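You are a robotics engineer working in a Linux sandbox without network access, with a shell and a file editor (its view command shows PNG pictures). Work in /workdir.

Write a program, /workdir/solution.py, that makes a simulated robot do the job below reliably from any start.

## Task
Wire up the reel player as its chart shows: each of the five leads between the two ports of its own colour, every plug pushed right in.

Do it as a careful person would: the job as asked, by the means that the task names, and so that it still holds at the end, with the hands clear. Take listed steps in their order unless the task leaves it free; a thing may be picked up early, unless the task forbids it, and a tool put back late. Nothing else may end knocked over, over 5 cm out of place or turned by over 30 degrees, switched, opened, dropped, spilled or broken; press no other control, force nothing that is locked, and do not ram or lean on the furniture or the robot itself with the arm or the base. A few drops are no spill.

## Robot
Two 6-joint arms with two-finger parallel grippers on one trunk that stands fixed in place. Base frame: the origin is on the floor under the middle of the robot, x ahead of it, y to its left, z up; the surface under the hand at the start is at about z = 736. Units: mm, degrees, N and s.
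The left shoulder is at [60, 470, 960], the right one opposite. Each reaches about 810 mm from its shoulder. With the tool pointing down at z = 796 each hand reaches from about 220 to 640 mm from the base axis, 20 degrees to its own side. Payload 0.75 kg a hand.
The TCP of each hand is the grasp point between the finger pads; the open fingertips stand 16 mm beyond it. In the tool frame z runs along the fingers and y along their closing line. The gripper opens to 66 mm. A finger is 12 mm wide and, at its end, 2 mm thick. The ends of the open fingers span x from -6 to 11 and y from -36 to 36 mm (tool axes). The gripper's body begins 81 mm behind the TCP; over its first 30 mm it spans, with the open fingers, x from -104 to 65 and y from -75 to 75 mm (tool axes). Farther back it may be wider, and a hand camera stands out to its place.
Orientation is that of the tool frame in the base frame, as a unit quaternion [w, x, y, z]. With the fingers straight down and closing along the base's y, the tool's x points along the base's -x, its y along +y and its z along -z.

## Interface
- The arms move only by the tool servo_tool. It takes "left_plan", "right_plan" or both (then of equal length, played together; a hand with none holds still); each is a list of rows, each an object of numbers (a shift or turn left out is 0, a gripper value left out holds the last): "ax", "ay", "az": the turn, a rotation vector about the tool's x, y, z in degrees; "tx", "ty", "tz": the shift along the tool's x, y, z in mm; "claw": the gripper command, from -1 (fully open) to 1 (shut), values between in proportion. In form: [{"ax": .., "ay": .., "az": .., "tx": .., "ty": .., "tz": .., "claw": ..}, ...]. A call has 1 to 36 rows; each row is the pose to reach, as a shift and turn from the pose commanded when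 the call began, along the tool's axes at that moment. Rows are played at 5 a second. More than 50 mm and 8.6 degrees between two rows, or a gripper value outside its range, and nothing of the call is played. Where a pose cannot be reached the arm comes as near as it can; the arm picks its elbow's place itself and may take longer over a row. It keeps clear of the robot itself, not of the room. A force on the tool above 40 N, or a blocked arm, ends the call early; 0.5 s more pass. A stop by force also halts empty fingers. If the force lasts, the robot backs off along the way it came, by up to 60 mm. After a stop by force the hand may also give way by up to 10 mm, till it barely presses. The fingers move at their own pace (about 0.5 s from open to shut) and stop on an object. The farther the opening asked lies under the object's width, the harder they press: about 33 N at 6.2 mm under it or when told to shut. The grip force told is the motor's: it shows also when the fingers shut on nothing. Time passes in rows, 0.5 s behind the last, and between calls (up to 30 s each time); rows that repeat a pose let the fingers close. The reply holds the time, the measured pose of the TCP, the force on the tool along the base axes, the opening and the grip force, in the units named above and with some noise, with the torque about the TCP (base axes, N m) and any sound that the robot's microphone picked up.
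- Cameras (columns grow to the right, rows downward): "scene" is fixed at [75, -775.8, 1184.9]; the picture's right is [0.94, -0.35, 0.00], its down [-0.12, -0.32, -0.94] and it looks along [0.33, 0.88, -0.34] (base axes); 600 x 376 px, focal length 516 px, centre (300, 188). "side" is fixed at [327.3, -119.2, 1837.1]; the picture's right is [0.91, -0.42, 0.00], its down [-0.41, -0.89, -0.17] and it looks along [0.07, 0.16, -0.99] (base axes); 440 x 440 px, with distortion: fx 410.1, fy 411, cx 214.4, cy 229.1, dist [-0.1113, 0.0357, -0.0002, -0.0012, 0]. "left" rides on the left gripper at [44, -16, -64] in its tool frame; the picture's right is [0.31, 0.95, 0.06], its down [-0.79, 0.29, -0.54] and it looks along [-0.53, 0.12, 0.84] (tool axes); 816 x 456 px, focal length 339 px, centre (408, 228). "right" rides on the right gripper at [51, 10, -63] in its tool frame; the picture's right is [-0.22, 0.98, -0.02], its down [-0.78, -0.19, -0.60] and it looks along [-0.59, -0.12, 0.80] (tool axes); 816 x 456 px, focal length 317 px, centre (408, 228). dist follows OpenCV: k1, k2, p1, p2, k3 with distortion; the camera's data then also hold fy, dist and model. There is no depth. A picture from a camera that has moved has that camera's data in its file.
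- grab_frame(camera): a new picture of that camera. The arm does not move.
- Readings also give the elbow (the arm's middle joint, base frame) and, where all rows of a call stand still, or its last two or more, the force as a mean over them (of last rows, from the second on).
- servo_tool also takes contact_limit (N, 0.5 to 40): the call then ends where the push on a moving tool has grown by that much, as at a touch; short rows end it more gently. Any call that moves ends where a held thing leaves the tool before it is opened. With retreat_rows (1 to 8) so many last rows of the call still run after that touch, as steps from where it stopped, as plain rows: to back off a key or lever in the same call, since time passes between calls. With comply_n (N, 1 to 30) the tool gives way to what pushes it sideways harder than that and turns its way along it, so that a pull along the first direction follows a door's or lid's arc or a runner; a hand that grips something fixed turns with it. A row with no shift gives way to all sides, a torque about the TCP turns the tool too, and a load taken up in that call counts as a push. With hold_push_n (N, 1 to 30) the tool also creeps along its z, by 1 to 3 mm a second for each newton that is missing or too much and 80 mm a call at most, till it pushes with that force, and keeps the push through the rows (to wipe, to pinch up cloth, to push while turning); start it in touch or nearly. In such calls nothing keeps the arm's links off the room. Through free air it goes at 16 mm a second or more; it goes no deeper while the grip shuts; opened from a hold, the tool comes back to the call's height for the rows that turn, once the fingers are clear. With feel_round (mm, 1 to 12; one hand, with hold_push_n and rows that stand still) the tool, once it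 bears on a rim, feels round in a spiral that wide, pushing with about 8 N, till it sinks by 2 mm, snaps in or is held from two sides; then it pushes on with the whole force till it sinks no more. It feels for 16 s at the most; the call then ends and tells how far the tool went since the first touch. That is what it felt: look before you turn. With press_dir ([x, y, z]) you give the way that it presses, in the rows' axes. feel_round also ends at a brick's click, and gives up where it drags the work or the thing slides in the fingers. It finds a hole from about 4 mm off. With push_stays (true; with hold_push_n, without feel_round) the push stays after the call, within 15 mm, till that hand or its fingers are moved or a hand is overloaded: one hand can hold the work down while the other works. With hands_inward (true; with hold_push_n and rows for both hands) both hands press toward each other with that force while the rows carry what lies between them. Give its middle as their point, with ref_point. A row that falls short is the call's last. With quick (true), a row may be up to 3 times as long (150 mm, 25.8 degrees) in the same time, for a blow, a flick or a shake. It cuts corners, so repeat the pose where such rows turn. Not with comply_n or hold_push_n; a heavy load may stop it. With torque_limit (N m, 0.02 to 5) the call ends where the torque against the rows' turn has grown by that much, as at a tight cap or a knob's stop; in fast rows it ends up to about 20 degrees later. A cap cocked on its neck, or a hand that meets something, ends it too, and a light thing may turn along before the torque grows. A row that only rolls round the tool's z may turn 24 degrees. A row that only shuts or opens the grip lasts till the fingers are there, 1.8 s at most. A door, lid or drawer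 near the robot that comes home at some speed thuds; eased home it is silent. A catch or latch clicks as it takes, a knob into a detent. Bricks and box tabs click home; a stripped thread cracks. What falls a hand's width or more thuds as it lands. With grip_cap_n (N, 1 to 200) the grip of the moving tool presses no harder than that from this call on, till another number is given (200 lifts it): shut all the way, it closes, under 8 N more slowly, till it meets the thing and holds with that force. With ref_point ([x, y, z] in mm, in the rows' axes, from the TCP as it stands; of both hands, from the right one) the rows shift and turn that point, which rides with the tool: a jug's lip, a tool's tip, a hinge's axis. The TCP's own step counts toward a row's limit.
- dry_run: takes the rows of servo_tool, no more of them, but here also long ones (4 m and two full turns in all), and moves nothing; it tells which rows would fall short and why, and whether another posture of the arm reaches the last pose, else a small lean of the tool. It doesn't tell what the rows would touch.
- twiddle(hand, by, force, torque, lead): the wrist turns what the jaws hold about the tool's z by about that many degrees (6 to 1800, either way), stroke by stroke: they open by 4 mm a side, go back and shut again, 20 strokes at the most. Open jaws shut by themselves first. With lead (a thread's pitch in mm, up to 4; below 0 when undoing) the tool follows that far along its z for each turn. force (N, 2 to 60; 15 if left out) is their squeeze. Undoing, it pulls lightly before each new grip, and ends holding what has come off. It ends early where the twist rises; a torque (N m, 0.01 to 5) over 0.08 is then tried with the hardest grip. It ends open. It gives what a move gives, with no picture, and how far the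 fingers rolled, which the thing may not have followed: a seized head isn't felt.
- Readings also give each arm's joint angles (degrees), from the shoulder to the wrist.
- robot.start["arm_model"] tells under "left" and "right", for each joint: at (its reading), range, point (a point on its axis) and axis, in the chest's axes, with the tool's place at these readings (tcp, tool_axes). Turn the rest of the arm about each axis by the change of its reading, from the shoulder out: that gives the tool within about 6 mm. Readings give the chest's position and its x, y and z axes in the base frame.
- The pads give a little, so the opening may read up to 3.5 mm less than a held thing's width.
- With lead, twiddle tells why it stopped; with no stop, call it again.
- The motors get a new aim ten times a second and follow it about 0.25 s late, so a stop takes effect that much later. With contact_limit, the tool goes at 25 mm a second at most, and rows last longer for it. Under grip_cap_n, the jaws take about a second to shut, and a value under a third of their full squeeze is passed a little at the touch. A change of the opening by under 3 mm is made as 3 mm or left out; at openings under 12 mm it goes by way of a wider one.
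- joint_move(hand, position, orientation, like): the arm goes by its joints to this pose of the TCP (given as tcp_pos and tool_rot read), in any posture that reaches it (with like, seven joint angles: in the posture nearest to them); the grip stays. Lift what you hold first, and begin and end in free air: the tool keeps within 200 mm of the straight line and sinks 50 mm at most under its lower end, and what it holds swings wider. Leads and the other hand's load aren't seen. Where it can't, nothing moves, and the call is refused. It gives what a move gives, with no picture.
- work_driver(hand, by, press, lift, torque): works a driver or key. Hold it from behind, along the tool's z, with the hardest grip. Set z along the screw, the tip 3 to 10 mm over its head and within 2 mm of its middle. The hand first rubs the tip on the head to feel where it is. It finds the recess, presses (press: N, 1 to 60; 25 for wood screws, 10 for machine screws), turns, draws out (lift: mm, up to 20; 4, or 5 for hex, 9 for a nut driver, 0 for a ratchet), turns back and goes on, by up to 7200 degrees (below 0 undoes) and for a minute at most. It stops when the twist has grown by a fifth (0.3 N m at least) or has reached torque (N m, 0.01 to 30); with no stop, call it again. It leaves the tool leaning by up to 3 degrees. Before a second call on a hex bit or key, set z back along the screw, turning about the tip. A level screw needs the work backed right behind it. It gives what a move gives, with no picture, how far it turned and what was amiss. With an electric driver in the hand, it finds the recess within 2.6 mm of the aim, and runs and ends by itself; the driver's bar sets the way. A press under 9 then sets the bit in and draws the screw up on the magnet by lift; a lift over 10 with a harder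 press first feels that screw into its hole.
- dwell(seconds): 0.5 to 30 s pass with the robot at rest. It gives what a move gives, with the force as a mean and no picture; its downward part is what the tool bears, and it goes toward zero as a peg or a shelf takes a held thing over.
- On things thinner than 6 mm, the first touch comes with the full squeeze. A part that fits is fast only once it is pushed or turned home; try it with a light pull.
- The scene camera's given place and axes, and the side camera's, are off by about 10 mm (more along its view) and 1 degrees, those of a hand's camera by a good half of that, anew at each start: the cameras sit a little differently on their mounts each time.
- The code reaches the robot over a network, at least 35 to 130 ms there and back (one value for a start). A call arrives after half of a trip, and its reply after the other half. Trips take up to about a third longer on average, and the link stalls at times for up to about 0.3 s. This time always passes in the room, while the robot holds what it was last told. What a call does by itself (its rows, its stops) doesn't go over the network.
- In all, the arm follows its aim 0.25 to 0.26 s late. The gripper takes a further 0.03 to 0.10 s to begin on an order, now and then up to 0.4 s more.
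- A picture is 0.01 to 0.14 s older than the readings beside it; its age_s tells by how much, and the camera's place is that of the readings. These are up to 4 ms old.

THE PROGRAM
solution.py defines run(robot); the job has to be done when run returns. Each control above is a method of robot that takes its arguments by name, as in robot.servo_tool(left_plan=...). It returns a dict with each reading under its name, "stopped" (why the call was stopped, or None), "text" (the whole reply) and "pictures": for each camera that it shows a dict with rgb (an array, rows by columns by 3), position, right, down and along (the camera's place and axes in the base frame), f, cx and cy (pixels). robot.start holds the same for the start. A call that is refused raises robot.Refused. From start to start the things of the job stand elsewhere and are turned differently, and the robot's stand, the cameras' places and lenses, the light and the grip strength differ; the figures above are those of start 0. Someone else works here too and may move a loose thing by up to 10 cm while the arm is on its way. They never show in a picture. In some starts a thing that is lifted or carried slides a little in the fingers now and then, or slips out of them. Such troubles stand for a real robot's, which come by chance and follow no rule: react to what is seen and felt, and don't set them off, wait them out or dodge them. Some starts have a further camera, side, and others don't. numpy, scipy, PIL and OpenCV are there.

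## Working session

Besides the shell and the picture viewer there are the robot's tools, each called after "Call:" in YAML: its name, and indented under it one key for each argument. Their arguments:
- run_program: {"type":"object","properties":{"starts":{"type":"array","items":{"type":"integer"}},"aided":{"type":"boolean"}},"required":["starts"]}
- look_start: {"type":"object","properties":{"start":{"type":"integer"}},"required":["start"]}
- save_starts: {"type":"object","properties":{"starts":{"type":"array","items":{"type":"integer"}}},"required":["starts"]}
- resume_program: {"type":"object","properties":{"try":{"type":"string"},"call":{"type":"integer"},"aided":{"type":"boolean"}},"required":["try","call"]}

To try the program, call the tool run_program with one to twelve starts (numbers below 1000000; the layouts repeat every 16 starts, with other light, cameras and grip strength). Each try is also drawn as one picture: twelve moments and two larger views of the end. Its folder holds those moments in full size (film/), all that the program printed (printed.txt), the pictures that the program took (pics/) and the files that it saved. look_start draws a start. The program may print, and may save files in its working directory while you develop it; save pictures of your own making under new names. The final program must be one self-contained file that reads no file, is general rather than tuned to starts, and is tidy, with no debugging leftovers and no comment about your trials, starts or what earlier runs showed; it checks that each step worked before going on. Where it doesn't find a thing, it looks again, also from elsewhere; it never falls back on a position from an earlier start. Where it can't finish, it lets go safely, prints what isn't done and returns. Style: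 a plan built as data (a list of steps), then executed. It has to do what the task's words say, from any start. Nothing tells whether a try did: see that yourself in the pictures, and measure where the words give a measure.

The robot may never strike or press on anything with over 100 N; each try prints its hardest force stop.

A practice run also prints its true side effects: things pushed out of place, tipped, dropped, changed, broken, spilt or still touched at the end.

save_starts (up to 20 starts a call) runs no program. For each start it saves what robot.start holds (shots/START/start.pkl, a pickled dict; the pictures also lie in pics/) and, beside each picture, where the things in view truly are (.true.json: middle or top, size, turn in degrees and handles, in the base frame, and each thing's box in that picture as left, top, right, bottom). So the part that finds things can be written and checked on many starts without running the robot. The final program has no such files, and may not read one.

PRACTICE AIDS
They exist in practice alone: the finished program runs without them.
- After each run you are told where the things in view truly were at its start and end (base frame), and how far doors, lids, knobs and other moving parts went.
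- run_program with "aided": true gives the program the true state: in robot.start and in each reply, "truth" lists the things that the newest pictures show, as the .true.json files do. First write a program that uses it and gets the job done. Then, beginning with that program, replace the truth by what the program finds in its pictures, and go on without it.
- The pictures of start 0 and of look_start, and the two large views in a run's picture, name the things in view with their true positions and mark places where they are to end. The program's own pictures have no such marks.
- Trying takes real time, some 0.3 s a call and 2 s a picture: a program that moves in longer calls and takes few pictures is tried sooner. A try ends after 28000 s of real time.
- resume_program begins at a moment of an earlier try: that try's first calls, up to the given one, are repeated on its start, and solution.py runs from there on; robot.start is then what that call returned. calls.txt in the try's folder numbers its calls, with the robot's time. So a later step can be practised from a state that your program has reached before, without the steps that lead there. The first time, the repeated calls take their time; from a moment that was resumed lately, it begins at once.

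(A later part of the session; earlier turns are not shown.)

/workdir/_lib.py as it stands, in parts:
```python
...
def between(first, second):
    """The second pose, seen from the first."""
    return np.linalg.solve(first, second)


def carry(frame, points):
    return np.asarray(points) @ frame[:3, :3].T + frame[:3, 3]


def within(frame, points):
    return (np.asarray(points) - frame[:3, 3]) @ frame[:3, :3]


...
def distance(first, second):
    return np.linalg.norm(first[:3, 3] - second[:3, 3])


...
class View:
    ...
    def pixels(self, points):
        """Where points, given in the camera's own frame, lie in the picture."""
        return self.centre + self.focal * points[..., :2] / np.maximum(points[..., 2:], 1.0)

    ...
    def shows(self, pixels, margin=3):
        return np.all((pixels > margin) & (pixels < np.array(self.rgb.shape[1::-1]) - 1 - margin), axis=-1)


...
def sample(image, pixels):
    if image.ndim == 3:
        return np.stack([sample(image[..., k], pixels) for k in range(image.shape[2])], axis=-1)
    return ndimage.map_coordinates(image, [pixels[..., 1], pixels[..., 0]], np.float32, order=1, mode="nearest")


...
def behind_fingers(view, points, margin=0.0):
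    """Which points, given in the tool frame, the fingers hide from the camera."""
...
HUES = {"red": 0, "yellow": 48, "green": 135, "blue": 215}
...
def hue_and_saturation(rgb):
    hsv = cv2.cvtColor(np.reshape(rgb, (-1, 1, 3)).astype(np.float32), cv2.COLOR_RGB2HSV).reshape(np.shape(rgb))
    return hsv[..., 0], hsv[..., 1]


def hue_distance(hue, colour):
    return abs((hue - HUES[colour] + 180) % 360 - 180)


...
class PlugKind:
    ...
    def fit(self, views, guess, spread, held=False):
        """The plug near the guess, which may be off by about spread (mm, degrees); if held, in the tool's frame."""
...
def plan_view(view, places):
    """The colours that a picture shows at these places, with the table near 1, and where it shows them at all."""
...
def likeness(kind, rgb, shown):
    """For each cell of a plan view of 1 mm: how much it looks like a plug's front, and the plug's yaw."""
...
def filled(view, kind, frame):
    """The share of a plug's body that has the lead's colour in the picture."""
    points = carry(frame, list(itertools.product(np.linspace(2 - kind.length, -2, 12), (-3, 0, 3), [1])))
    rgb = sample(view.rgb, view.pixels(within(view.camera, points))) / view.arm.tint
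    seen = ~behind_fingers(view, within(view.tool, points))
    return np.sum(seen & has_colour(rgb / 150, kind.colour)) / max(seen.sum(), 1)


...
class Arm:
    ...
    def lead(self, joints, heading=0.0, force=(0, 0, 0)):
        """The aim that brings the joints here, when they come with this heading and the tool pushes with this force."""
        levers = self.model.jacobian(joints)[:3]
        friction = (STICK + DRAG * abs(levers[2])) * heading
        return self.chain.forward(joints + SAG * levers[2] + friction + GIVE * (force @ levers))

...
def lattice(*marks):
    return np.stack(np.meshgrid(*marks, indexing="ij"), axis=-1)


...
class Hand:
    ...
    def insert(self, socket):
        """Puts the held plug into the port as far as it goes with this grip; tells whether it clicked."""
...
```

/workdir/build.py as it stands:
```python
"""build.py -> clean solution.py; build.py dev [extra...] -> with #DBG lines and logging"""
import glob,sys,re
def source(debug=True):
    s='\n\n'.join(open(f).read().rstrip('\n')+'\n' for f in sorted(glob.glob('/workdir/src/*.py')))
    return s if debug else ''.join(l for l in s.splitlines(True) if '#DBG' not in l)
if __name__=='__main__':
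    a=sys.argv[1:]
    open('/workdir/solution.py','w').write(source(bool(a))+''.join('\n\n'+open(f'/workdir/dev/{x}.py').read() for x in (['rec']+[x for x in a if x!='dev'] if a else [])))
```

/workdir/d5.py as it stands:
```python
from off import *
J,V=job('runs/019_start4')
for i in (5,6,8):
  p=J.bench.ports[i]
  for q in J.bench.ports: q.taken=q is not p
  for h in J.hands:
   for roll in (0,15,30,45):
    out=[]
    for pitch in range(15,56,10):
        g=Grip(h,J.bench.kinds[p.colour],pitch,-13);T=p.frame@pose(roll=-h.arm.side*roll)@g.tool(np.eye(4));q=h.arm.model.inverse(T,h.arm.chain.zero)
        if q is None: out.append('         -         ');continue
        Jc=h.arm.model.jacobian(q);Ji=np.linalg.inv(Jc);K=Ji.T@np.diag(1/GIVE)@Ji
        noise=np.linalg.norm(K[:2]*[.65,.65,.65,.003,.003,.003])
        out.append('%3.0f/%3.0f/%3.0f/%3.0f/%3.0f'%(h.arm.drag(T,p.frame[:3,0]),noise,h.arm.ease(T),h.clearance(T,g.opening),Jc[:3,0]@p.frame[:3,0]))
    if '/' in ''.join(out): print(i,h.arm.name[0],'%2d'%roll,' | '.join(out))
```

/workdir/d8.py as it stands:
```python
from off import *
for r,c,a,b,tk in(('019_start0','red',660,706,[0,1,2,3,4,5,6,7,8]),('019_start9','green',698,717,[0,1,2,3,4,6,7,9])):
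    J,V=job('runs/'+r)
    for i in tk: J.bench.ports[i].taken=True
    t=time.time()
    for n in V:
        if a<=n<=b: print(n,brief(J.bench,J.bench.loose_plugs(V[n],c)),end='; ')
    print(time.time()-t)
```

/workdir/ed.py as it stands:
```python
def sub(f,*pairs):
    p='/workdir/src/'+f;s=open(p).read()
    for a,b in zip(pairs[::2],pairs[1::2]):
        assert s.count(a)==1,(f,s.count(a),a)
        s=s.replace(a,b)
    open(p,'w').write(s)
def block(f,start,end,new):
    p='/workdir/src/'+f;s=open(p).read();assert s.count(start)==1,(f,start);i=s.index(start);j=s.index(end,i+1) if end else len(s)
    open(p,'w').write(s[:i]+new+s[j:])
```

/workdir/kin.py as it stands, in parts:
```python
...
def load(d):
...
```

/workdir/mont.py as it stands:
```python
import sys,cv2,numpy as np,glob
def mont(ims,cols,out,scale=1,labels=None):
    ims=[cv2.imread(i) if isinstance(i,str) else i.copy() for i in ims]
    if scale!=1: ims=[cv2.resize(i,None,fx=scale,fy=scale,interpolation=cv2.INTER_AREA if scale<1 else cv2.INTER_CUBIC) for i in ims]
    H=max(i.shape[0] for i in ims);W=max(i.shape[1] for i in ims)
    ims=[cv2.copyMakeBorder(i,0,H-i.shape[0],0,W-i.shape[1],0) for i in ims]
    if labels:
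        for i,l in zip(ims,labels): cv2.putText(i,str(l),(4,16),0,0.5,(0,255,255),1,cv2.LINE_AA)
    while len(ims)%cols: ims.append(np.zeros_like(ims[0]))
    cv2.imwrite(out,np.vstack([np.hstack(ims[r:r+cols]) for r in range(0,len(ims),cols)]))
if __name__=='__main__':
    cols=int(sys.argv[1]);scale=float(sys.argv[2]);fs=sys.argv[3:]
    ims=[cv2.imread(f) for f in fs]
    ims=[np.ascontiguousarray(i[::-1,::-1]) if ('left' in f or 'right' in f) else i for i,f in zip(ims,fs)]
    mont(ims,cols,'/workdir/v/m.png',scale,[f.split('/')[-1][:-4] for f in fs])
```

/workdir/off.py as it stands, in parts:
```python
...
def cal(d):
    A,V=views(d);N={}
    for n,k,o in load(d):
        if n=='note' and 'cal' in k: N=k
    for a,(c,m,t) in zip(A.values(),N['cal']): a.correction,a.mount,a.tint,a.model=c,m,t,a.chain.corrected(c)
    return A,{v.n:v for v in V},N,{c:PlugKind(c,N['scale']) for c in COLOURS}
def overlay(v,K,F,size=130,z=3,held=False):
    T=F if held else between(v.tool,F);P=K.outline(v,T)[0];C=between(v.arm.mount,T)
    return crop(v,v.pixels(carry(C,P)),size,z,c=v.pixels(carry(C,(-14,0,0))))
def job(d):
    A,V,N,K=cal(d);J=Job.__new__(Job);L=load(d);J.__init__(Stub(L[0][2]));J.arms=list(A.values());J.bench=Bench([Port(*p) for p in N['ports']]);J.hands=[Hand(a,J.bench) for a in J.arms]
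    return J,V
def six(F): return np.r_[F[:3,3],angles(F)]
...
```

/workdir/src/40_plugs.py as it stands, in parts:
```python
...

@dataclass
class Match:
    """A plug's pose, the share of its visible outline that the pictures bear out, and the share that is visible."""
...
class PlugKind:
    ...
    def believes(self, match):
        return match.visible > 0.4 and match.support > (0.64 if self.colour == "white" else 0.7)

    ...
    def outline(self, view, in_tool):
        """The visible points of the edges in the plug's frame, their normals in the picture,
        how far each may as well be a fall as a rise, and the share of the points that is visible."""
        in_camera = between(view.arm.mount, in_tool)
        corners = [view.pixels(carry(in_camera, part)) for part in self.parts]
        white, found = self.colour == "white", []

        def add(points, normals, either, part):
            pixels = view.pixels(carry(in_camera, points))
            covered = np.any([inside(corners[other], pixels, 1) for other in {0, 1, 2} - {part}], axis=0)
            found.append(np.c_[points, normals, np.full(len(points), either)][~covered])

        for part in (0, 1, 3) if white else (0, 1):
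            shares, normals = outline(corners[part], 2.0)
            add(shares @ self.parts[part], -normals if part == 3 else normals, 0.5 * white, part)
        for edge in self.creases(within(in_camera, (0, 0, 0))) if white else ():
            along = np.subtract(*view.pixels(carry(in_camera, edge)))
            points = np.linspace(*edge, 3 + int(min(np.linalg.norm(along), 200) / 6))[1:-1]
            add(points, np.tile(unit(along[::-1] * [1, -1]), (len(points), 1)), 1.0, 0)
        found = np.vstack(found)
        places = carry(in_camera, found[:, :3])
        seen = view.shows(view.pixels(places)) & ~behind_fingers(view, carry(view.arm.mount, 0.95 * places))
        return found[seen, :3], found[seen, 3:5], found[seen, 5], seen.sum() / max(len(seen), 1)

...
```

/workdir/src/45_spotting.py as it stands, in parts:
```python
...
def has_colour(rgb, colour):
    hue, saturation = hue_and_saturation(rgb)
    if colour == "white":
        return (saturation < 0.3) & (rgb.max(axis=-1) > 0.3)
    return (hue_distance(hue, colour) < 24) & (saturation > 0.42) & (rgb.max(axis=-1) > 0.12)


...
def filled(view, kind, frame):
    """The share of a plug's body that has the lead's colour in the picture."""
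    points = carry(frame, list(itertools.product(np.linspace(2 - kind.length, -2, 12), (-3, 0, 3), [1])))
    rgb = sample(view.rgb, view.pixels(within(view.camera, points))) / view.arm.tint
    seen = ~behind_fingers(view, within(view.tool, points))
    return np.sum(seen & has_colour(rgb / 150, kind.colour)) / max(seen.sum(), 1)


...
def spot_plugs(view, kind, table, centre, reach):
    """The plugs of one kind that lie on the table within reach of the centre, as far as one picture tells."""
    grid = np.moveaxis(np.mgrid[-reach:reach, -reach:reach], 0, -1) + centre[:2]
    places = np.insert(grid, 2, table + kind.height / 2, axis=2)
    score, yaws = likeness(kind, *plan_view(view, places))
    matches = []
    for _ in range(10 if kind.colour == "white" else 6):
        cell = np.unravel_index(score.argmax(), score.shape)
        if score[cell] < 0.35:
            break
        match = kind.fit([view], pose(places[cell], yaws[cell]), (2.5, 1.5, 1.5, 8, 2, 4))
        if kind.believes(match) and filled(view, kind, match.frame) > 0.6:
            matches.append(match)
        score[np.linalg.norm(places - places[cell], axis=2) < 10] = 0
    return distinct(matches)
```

View /workdir/v/m.png

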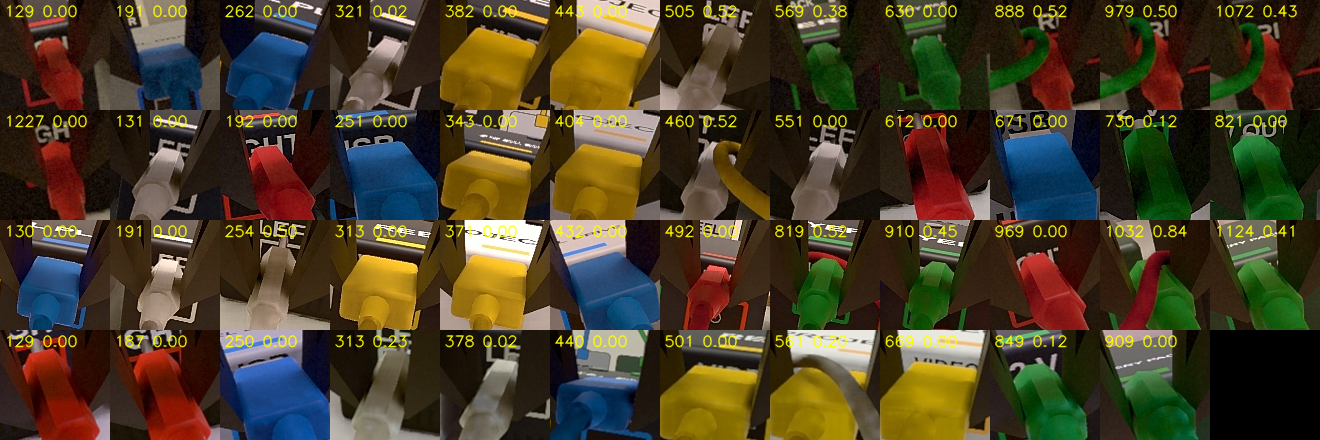

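```bash
cd /workdir && export OPENBLAS_NUM_THREADS=1 && cat > show2.py <<'E'
"""show2.py cols scale RUN:n,n,... RUN:n,..."""
import sys,cv2,numpy as np
from kin import load
from mont import mont
ims=[];L=[];sc=float(sys.argv[2])
for a in sys.argv[3:]:
    r,ns=a.split(':');F={};n=0
    for name,kw,o in load('runs/'+r):
        n+=name not in('note','start')
        if name=='grab_frame': F[n]=o['file']
    for x in ns.split(','):
        k=max(k for k in F if k<=int(x));i=cv2.imread(F[k]);hand='left' in F[k] or 'right' in F[k]
        if hand: i=i[::-1,::-1]
        if hand and sc<0: i=i[:400,208:608]
        ims.append(np.ascontiguousarray((255*(i/255)**.8).astype('u1')));L.append(r[9:]+':'+str(k))
mont(ims,int(sys.argv[1]),'v/m.png',abs(sc),L)
E
python3 show2.py 6 -0.62 019_start0:866,872,879 019_start2:438,444,451 019_start4:797,803,810,1010,1016,1023 019_start9:539,545,552 019_start0:957,963,970
```

```text
(no output)
```

View /workdir/v/m.png

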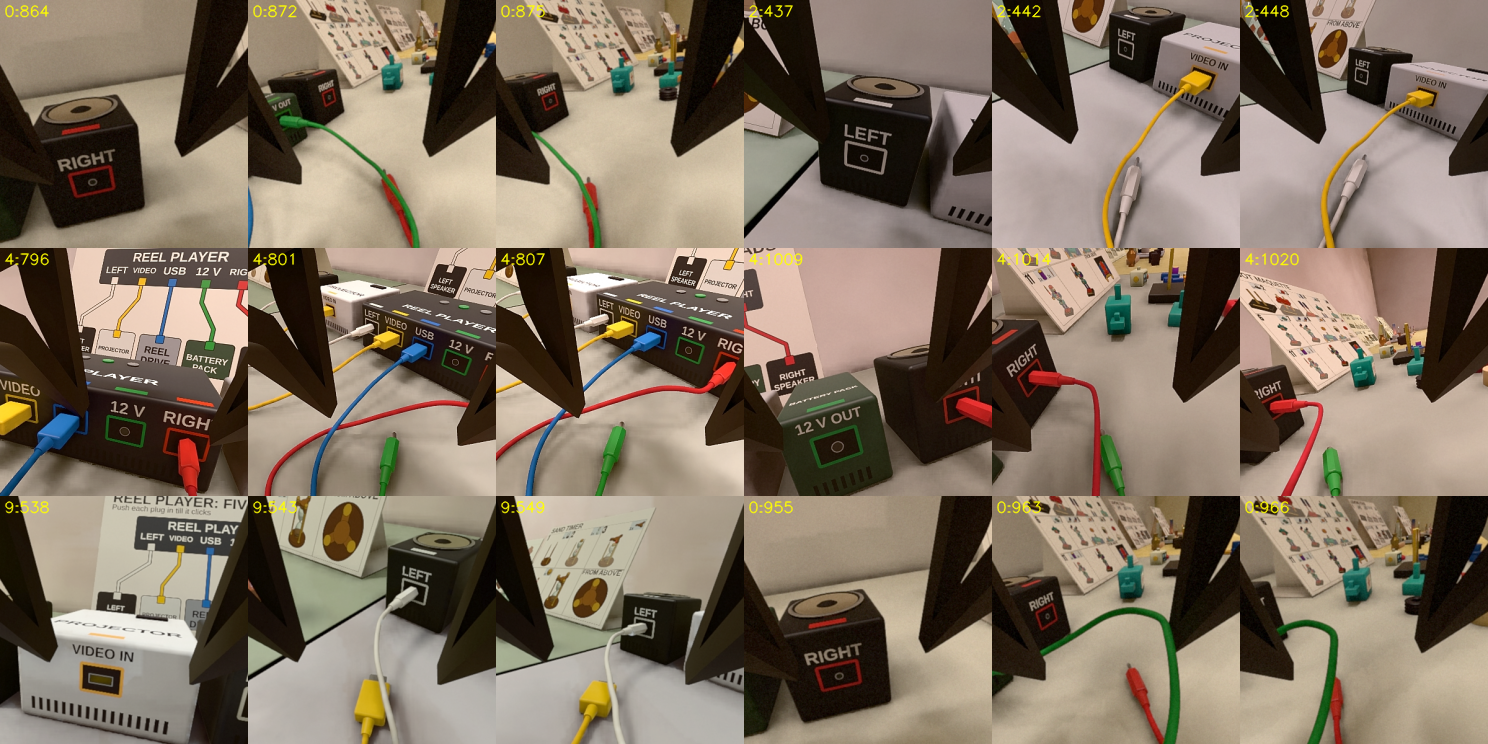

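```bash
cd /workdir && export OPENBLAS_NUM_THREADS=1 && cp -r src old/src_019 && ./lg 019_start0 90 100 && ./lg 019_start0 855 880 && cat > d9.py <<'E'
from off import *
for r,c,a,b,xy in(('019_start0','red',660,706,None),('019_start9','green',698,717,(-90,-305))):
    J,V=job('runs/'+r);K=J.bench.kinds[c];n=0;F=None
    for name,kw,o in load('runs/'+r):
        n+=name not in('note','start')
        if name=='note' and 'plug' in kw and n>b and kw['plug'][0]==c and F is None and (xy is None or np.linalg.norm(within(J.bench.row,kw['plug'][1][:3,3])[:2]-xy)<30): F=kw['plug'][1]
    if F is None: continue
    print(r,six(between(J.bench.row,F)));ims=[]
    for n in V:
        if a<=n<=b:
            v=V[n]
            if not v.shows(v.pixels(within(v.camera,F[:3,3]))): continue
            grid=np.moveaxis(np.mgrid[-60:60,-60:60],0,-1)+F[:2,3];places=np.insert(grid,2,J.bench.table+K.height/2,axis=2)
            s,y=likeness(K,*plan_view(v,places));m=K.fit([v],F,(2.5,1.5,1.5,8,2,4))
            print(n,'like %.2f sup %.2f vis %.2f fill %.2f'%(s[54:67,54:67].max(),m.support,m.visible,filled(v,K,m.frame)));ims.append(overlay(v,K,m.frame,110,2))
    mont(ims,7,'v/m%s.png'%r[-1],1)
E
python3 d9.py
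```

```text
[96 138s] white (-110 87 23 | 0.82 1.00) (-162 157 31 | 0.80 1.00)
[96 138s] yellow (-43 297 4 | 0.94 1.00) (-49 369 5 | 0.88 1.00)
[96 138s] blue (-30 104 4 | 0.91 1.00) (-20 33 6 | 0.84 1.00)
[96 138s] green (-20 -333 -8 | 0.89 1.00) (-11 -261 -9 | 0.88 1.00)
[96 138s] red (-164 -161 -24 | 0.95 1.00) (-135 -95 -24 | 0.92 1.00)
[96 138s] STEP 6 plug the red lead 
[99 151s]  spot (-164 -161 -24 | 0.93 1.00) (-135 -95 -24 | 0.92 1.00)
[857 1085s]  spot (-140 -205 -56 | 0.70 1.00)
[864 1094s]  port 2 [-1.2 0.8 0.6]
[869 1102s]  plug [-0.0 0.5 0.8 1.4 1.0 2.7] 0.75 1.00
[872 1105s]  plug [-0.3 -0.1 0.1 -0.4 -2.4 2.1] 0.71 1.00
[875 1108s]  plug [0.1 0.1 -0.0 0.2 0.2 -2.6] 0.70 1.00
[875 1108s]  lies [-139.7 -204.3 5.6 -54.6 -1.3 -1.0]
[875 1108s]  grip right 25 -13 15
[880 1113s]  astride [2.3 -0.1 0.5] [-1.0 -2.0 5.0] [0.1 -0.1 -0.2 -0.8 -0.1 -0.4] 0.66
019_start0 [-139.71 -204.28    5.64  -54.56   -1.26   -0.96]
664 like 0.61 sup 0.70 vis 1.00 fill 0.67
667 like 0.66 sup 0.68 vis 1.00 fill 0.61
670 like 0.64 sup 0.72 vis 1.00 fill 0.47
676 like 0.68 sup 0.69 vis 1.00 fill 0.81
679 like 0.00 sup 0.00 vis 0.00 fill 0.00
682 like 0.62 sup 0.82 vis 0.60 fill 0.92
686 like 0.80 sup 0.66 vis 1.00 fill 0.92
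693 like 0.00 sup 0.52 vis 0.50 fill 0.50
019_start9 [ -90.19 -304.89    5.91   -6.07    0.13    1.09]
701 like 0.84 sup 0.65 vis 1.00 fill 0.72
704 like 0.88 sup 0.68 vis 1.00 fill 0.92
707 like 0.20 sup 0.71 vis 0.30 fill 0.33
710 like 0.59 sup 0.83 vis 0.58 fill 1.00
713 like 0.00 sup 0.66 vis 1.00 fill 0.61
716 like 0.94 sup 0.74 vis 1.00 fill 0.97
```

View /workdir/v/m0.png

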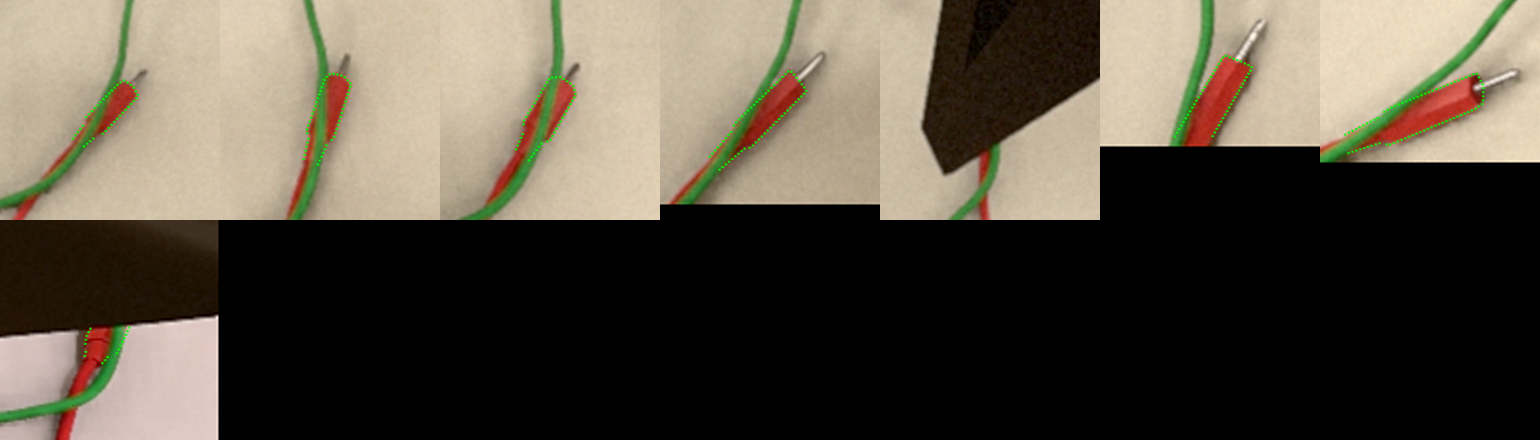

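```bash
cd /workdir && export OPENBLAS_NUM_THREADS=1 && cat > e.py <<'E'
from ed import *
sub('40_plugs.py','''@dataclass
class Match:''','''def other_lead(view, pixels, colour):
    """Which pixels have a strong colour other than this one."""
    rgb = sample(view.rgb, pixels) / view.arm.tint
    hue, saturation = hue_and_saturation(rgb)
    return (saturation > 0.58) & (rgb.max(axis=-1) > 30) & (colour == "white" or hue_distance(hue, colour) > 30)


@dataclass
class Match:''',
'''        seen = view.shows(view.pixels(places)) & ~behind_fingers(view, carry(view.arm.mount, 0.95 * places))
''','''        pixels = view.pixels(places)
        seen = (view.shows(pixels) & ~behind_fingers(view, carry(view.arm.mount, 0.95 * places))
                & ~other_lead(view, pixels - found[:, 3:5], self.colour))
''')
sub('45_spotting.py','''    rgb = sample(view.rgb, view.pixels(within(view.camera, points))) / view.arm.tint
    seen = ~behind_fingers(view, within(view.tool, points))
    return np.sum(seen & has_colour(rgb / 150, kind.colour)) / max(seen.sum(), 1)
''','''    pixels = view.pixels(within(view.camera, points))
    seen = ~behind_fingers(view, within(view.tool, points)) & ~other_lead(view, pixels, kind.colour)
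    return np.sum(seen & has_colour(sample(view.rgb, pixels) / view.arm.tint / 150, kind.colour)) / max(seen.sum(), 12)
''','''        if kind.believes(match) and filled(''','''        if match.visible > 0.4 and match.support > 0.55 and filled(''')
E
python3 e.py && python3 d9.py && python3 d8.py
```

```text
019_start0 [-139.71 -204.28    5.64  -54.56   -1.26   -0.96]
664 like 0.61 sup 0.85 vis 0.80 fill 0.92
667 like 0.66 sup 0.83 vis 0.80 fill 0.92
670 like 0.64 sup 0.84 vis 0.85 fill 0.77
676 like 0.68 sup 0.82 vis 0.82 fill 1.00
679 like 0.00 sup 0.00 vis 0.00 fill 0.00
682 like 0.62 sup 0.97 vis 0.49 fill 1.00
686 like 0.80 sup 0.75 vis 0.86 fill 1.00
693 like 0.00 sup 0.62 vis 0.39 fill 0.83
019_start9 [ -90.19 -304.89    5.91   -6.07    0.13    1.09]
701 like 0.84 sup 0.75 vis 0.82 fill 0.90
704 like 0.88 sup 0.79 vis 0.81 fill 1.00
707 like 0.20 sup 0.90 vis 0.23 fill 0.71
710 like 0.59 sup 0.92 vis 0.49 fill 1.00
713 like 0.00 sup 0.78 vis 0.82 fill 0.96
716 like 0.94 sup 0.82 vis 0.86 fill 1.00
660 ; 664 (-140 -205 -56 | 0.84 0.79); 667 (-140 -205 -54 | 0.83 0.80); 670 (-139 -205 -54 | 0.84 0.85); 673 ; 676 (-140 -205 -56 | 0.82 0.80); 679 ; 682 ; 686 (-141 -204 -56 | 0.74 0.86); 690 ; 693 ; 696 ; 699 ; 702 ; 705 ; 4.687237977981567
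701 (-63 -371 -44 | 0.80 1.00) (-93 -304 -6 | 0.61 0.82); 704 (-63 -372 -45 | 0.79 1.00) (-91 -305 -6 | 0.77 0.81); 707 (-62 -372 -44 | 0.87 1.00); 710 (-62 -371 -45 | 0.97 1.00); 713 (-62 -371 -43 | 0.71 1.00) (-97 -305 -9 | 0.57 0.72); 716 (-90 -305 -6 | 0.83 0.86) (-62 -372 -45 | 0.78 1.00); 2.5187432765960693
```

```bash
cd /workdir && export OPENBLAS_NUM_THREADS=1 && cat > d7.py <<'E'
from off import *
def helds(d):
    A,V,N,K=cal(d);n=0
    for name,kw,o in load(d):
        n+=name not in('note','start')
        if name=='note' and 'held' in kw: yield n,V[n],K[kw['held'][0]],kw['held'][1]
def covered(view,kind,held):
    points=carry(held,lattice(np.linspace(5-kind.length,-1,14),np.linspace(-.3,.3,5)*kind.width,[.45*kind.height,.5*kind.height+2.5]))
    px=view.pixels(within(view.arm.mount,points));seen=~behind_fingers(view,points)
    o=other_lead(view,px,kind.colour)&seen
    rgb=sample(view.rgb,px)/view.arm.tint;g=(hue_and_saturation(rgb)[1]<.25)&seen&(kind.colour!='white')
    return o[...,0].mean(),o[...,1].mean(),g[:-1,:,0].mean()
if __name__=='__main__':
  for d in sorted(glob.glob('runs/'+sys.argv[1]+'*')):
    last=-99;out=[]
    for n,v,k,H in helds(d):
        if n-last>15:
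            m=k.fit([v],H,(1,.3,.8,5,3,.7),held=True)
            out.append('%d%s:%.2f/%.2f/%.2f(%.2f %.2f %.1f)'%(n,k.colour[0],*covered(v,k,H),m.support,m.visible,distance(m.frame,H)))
        last=n
    print(d,*out)
E
python3 d7.py 019; python3 d5.py
```

```text
runs/019_start0 129r:0.00/0.00/0.00(0.72 0.81 0.4) 191b:0.00/0.00/0.00(0.76 0.99 0.3) 262b:0.00/0.00/0.00(0.91 0.81 0.4) 321w:0.01/0.00/0.00(0.73 0.80 0.2) 382y:0.00/0.00/0.00(0.89 0.84 0.1) 443y:0.00/0.00/0.00(0.89 0.84 0.1) 505w:0.09/0.13/0.00(0.57 0.82 0.1) 569g:0.20/0.01/0.00(0.67 0.81 0.2) 630g:0.00/0.00/0.02(0.74 0.89 0.5) 888r:0.27/0.33/0.00(0.70 0.77 0.2) 979r:0.23/0.29/0.00(0.77 0.76 0.3) 1072r:0.30/0.27/0.00(0.75 0.74 0.4) 1227r:0.00/0.00/0.00(0.70 0.76 0.3)
runs/019_start2 131w:0.00/0.00/0.00(0.80 0.84 0.1) 192r:0.00/0.00/0.03(0.87 0.81 0.0) 251b:0.00/0.00/0.00(0.90 0.81 0.0) 343y:0.00/0.00/0.00(0.90 1.00 0.0) 404y:0.00/0.00/0.00(0.86 1.00 0.0) 460w:0.44/0.46/0.00(0.64 0.74 0.4) 551w:0.03/0.00/0.00(0.69 0.86 0.1) 612r:0.00/0.00/0.00(0.83 0.82 0.1) 671b:0.00/0.00/0.00(0.88 0.81 0.1) 730g:0.03/0.00/0.00(0.67 0.97 0.2) 821g:0.00/0.00/0.00(0.86 0.84 0.0)
runs/019_start4 130b:0.00/0.00/0.00(0.84 1.00 0.3) 191w:0.09/0.01/0.00(0.78 0.81 0.0) 254w:0.10/0.06/0.00(0.50 0.88 0.1) 313y:0.00/0.00/0.00(0.91 1.00 0.0) 371y:0.00/0.00/0.00(0.81 1.00 0.2) 432b:0.00/0.00/0.00(0.86 0.83 0.2) 492r:0.00/0.00/0.03(0.86 0.85 0.1) 819g:0.19/0.34/0.00(0.81 0.76 0.2) 910g:0.26/0.00/0.00(0.87 0.72 0.1) 969r:0.00/0.00/0.00(0.86 0.83 0.1) 1032g:0.67/0.44/0.00(0.92 0.55 0.2) 1124g:0.04/0.01/0.00(0.88 0.72 0.1)
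runs/019_start9 129r:0.00/0.00/0.00(0.79 0.85 0.1) 187r:0.00/0.00/0.00(0.79 0.86 0.2) 250b:0.00/0.00/0.00(0.79 1.00 0.0) 313w:0.01/0.07/0.00(0.45 0.69 1.8) 378w:0.00/0.00/0.00(0.68 0.73 0.1) 440b:0.00/0.00/0.00(0.81 0.79 0.7) 501y:0.00/0.00/0.00(0.86 0.83 0.1) 561y:0.00/0.00/0.12(0.70 0.83 0.2) 669y:0.00/0.00/0.00(0.86 0.82 0.1) 849g:0.00/0.00/0.00(0.78 0.83 0.2) 909g:0.00/0.00/0.02(0.77 0.79 0.2)
5 l  0  25/ 57/ 12/  6/-484 |  17/ 29/ 25/  8/-484 |  13/ 20/ 32/  9/-484 |  10/ 17/ 24/  9/-484 |   9/ 15/ 17/ 10/-484
5 l 15  16/ 18/ 36/  6/-481 |  13/ 14/ 28/  6/-481 |  11/ 13/ 25/  7/-481 |  10/ 13/ 19/  6/-481 |   8/ 12/ 11/  6/-481
5 l 30  14/ 12/ 16/  1/-478 |  13/ 16/  6/  2/-478 |  12/ 27/  7/  1/-478 |   9/ 14/  5/  2/-478 |   8/ 10/  1/  2/-479
5 l 45  14/ 26/  8/-15/-475 |  15/ 74/-20/ -7/-475 |  11/ 19/-24/ -3/-475 |   9/ 11/-15/ -3/-476 |   8/  8/-10/ -2/-476
5 r 15          -          |          -          |          -          |  38/ 56/ 11/  6/-429 |  29/ 39/ 18/  6/-429
5 r 30          -          |          -          |  34/ 37/ 17/  3/-426 |  28/ 40/  7/  2/-426 |  24/ 41/  7/  2/-426
5 r 45          -          |  38/ 44/ 16/ -7/-423 |  29/ 60/  4/ -3/-423 |  26/541/-29/ -3/-423 |  22/ 33/-16/ -2/-424
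6 l  0          -          |          -          |  22/ 65/ 10/  9/-528 |  15/ 38/ 19/  9/-528 |  12/ 29/ 20/  9/-528
6 l 15  23/ 41/ 18/  6/-525 |  17/ 25/ 27/  7/-525 |  13/ 20/ 32/  8/-525 |  11/ 18/ 23/  6/-525 |  10/ 17/ 15/  6/-525
6 l 30  16/ 17/ 22/  2/-522 |  14/ 15/ 12/  2/-522 |  12/ 20/ 12/  2/-522 |  10/ 16/ 12/  2/-522 |   9/ 13/  7/  2/-523
6 l 45  15/ 28/  7/-15/-519 |  24/923/ -6/ -8/-519 |  11/ 43/-12/ -3/-519 |  10/ 15/ -7/ -3/-520 |          -         
6 r  0          -          |          -          |          -          |  34/ 48/ 13/  9/-387 |  25/ 29/ 17/  9/-387
6 r 15          -          |          -          |  33/ 37/ 18/  9/-384 |  25/ 26/ 18/  9/-384 |  21/ 26/ 11/ 10/-384
6 r 30          -          |  35/ 36/ 18/  8/-381 |  25/ 21/ 10/  9/-381 |  26/ 82/  0/  9/-381 |  21/ 34/ -4/ 10/-382
6 r 45  45/ 57/ 11/-15/-378 |  29/ 27/ 20/ -8/-378 |  25/ 55/  5/  1/-378 |  23/ 50/-31/  8/-379 |  18/ 16/-27/ 10/-379
8 r  0  36/ 40/ 17/  6/-218 |  24/ 19/ 35/  8/-218 |  20/ 14/ 20/  9/-218 |  18/ 20/ 12/  9/-218 |  16/ 16/ -4/ 10/-218
8 r 15  29/ 25/ 28/  6/-215 |  22/ 15/ 25/  8/-215 |  19/ 14/  8/  9/-215 |  24/192/ -3/  9/-215 |  16/ 17/-20/ 10/-216
8 r 30  26/ 19/ 33/  6/-212 |  22/ 14/ 22/  8/-212 |  20/ 28/  7/  9/-212 |  19/ 42/-19/  9/-212 |          -         
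8 r 45  25/ 17/ 22/ -8/-210 |  20/ 13/ 14/ -2/-209 |  18/ 14/  2/  5/-209 |  17/ 12/-17/  9/-210 |  15/  7/-32/ 10/-211
```

```bash
cd /workdir && export OPENBLAS_NUM_THREADS=1 && cat > e.py <<'E'
from ed import *
block('40_plugs.py','def other_lead','@dataclass','''def other_lead(view, pixels, colour):
    """Which pixels have the strong colour of another lead. White turns brownish in the shade."""
    rgb = sample(view.rgb, pixels) / view.arm.tint
    hue, saturation = hue_and_saturation(rgb)
    alike = np.any([hue_distance(hue, other) < 22 for other in HUES if other != colour], axis=0)
    return alike & (saturation > (0.7 if colour == "white" else 0.55)) & (rgb.max(axis=-1) > 30)


''')
E
python3 e.py; sed -i 's/(%.2f %.2f %.1f)//; s/,m.support,m.visible,distance(m.frame,H)//; /m=k.fit/d' d7.py; python3 d7.py 01[79] | sed 's/0\.00/0/g'; python3 d8.py
```

```text
runs/017_start1 130b:0/0/0 192w:0/0/0 252y:0/0/0 315b:0/0/0 374r:0/0/0.02 466g:0/0/0 549g:0/0/0 613r:0/0/0 678y:0/0/0 817y:0/0/0 948y:0/0/0 1069w:0/0/0 1171y:0/0/0 1290y:0/0/0 1379y:0/0/0
runs/019_start0 129r:0/0/0 191b:0/0/0 262b:0/0/0 321w:0/0/0 382y:0/0/0 443y:0/0/0 505w:0.01/0.06/0 569g:0/0/0 630g:0/0/0.02 888r:0.24/0.27/0 979r:0.20/0.27/0 1072r:0.29/0.24/0 1227r:0/0/0
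runs/019_start2 131w:0/0/0 192r:0/0/0.03 251b:0/0/0 343y:0/0/0 404y:0/0/0 460w:0.43/0.44/0 551w:0/0/0 612r:0/0/0 671b:0/0/0 730g:0/0/0 821g:0/0/0
runs/019_start4 130b:0/0/0 191w:0.04/0.01/0 254w:0.06/0.04/0 313y:0/0/0 371y:0/0/0 432b:0/0/0 492r:0/0/0.03 819g:0.03/0.30/0 910g:0/0/0 969r:0/0/0 1032g:0.51/0.37/0 1124g:0/0/0
runs/019_start9 129r:0/0/0 187r:0/0/0 250b:0/0/0 313w:0.01/0.01/0 378w:0/0/0 440b:0/0/0 501y:0/0/0 561y:0/0/0.12 669y:0/0/0 849g:0/0/0 909g:0/0/0.02
660 ; 664 (-140 -205 -56 | 0.76 0.88); 667 (-140 -205 -55 | 0.78 0.86); 670 (-139 -205 -54 | 0.84 0.85); 673 ; 676 (-140 -205 -55 | 0.75 0.86); 679 ; 682 ; 686 (-141 -204 -56 | 0.72 0.87); 690 ; 693 ; 696 ; 699 ; 702 ; 705 ; 4.941455602645874
701 (-63 -371 -44 | 0.80 1.00) (-93 -304 -6 | 0.58 0.86); 704 (-63 -372 -45 | 0.79 1.00) (-91 -305 -6 | 0.78 0.83); 707 (-62 -372 -44 | 0.87 1.00); 710 (-62 -371 -45 | 0.97 1.00); 713 (-62 -371 -43 | 0.71 1.00) (-97 -305 -10 | 0.56 0.76); 716 (-90 -305 -6 | 0.82 0.90) (-62 -372 -45 | 0.78 1.00); 2.5518808364868164
```

```bash
cd /workdir && for d in runs/019*; do grep -h ' shut ' $d/dbg.txt | awk '{printf "%s ", $5}'; echo; done; ./lg 019_start9 755 790; ./lg 019_start4 492 512
```

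```text
-1.7 -0.7 -0.7 -1.7 -0.8 -0.5 -1.7 -0.6 -0.6 -1.7 -1.7 -1.7 -2.9 
-1.7 -1.7 -0.7 -0.7 -0.7 -0.7 -1.7 -1.7 -1.7 -0.7 -0.5 -5.0 -0.5 -0.4 -0.7 -0.7 
-0.7 -1.5 -1.5 -0.6 -0.6 -0.7 -1.5 -1.5 -1.5 -1.7 -1.9 -1.9 -2.3 -2.9 -2.9 -0.5 -0.7 -0.5 -0.5 -1.5 -0.7 -0.7 -0.7 
-1.6 -1.6 -0.7 -1.6 -1.6 -0.4 -0.6 -0.6 -0.6 -0.5 -0.3 -0.5 -0.3 
[755 939s]  port 2 [-0.6 0.5 0.3]
[760 946s]  plug [-0.1 0.3 -0.4 0.6 0.0 12.2] 0.96 1.00
[763 949s]  plug [-0.3 0.1 0.5 -0.3 -0.4 7.4] 0.92 1.00
[766 952s]  plug [-0.0 -0.0 -0.2 -0.4 -0.8 -5.0] 0.88 1.00
[766 952s]  lies [-69.8 -274.0 5.2 -50.4 -1.9 16.9]
[766 952s]  grip right 35 -13 25
[771 958s]  astride [-0.3 0.2 0.1] [-7.0 -5.0 8.0] [-0.9 1.1 -0.2 0.4 1.6 -2.4] 0.75
[772 960s]  shut 11.5 -0.3 [-0.5 0.0 -0.3 0.0 -0.2 14.5]
[776 968s]  STOPPED stopped in row 23 (right hand): the force on the tool passed its limit at 44 N (the readin
[778 969s] SETBACK stopped in row 23 (right hand): the force on the tool passed its limit at 44 N (the readings are from after the stop); the commanded pose is now the me
[782 979s]  STOPPED stopped in row 11 (right hand): the force on the tool passed its limit at 40 N (the readin
[787 985s] STEP 5 plug the green lea
[492 634s]  held [-1.1 0.0 -0.8 -0.1 0.1 -1.1] 0.86 0.86
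[495 637s]  held [-1.3 -0.0 -0.7 -0.2 0.3 -0.9] 0.95 0.95
[497 640s]     0.0 [-0.0 1.6 -1.2] [0.0 0.0] [-7 17  3] 
[498 641s]     2.0 [1.0 1.3 -0.5] [-0.0 -0.0] [-8 13  3] 
[499 642s]     4.0 [1.9 0.4 0.2] [-0.2 0.0] [-11  15   3] 
[500 643s]     6.0 [3.4 -0.0 0.2] [-0.5 0.0] [-9  6  2] 
[501 643s]     6.0 [4.1 -0.3 0.0] [-0.5 -0.1] [-13  16   3] 
[502 644s]     9.0 [5.6 -0.2 0.4] [-0.1 -0.2] [-10   4   2] 
[503 645s]     10.0 [7.6 -0.5 0.1] [-0.5 0.0] [-16  16   3] 
[504 646s]     11.0 [7.8 -0.5 0.1] [-0.5 0.0] [-17  14   3] 
[505 646s]     14.0 [9.0 -0.5 0.3] [-0.2 0.0] [-21  15   3] 
[506 647s]     15.0 [9.1 -0.5 0.2] [-0.1 -0.1] [-16   3   2] 
[507 648s]     18.0 [9.4 -0.9 0.2] [0.0 -0.1] [-22  18   2] 
[508 649s]  STOPPED stopped in row 1 (left hand): the force on the tool passed its limit at 40 N (the readings
```

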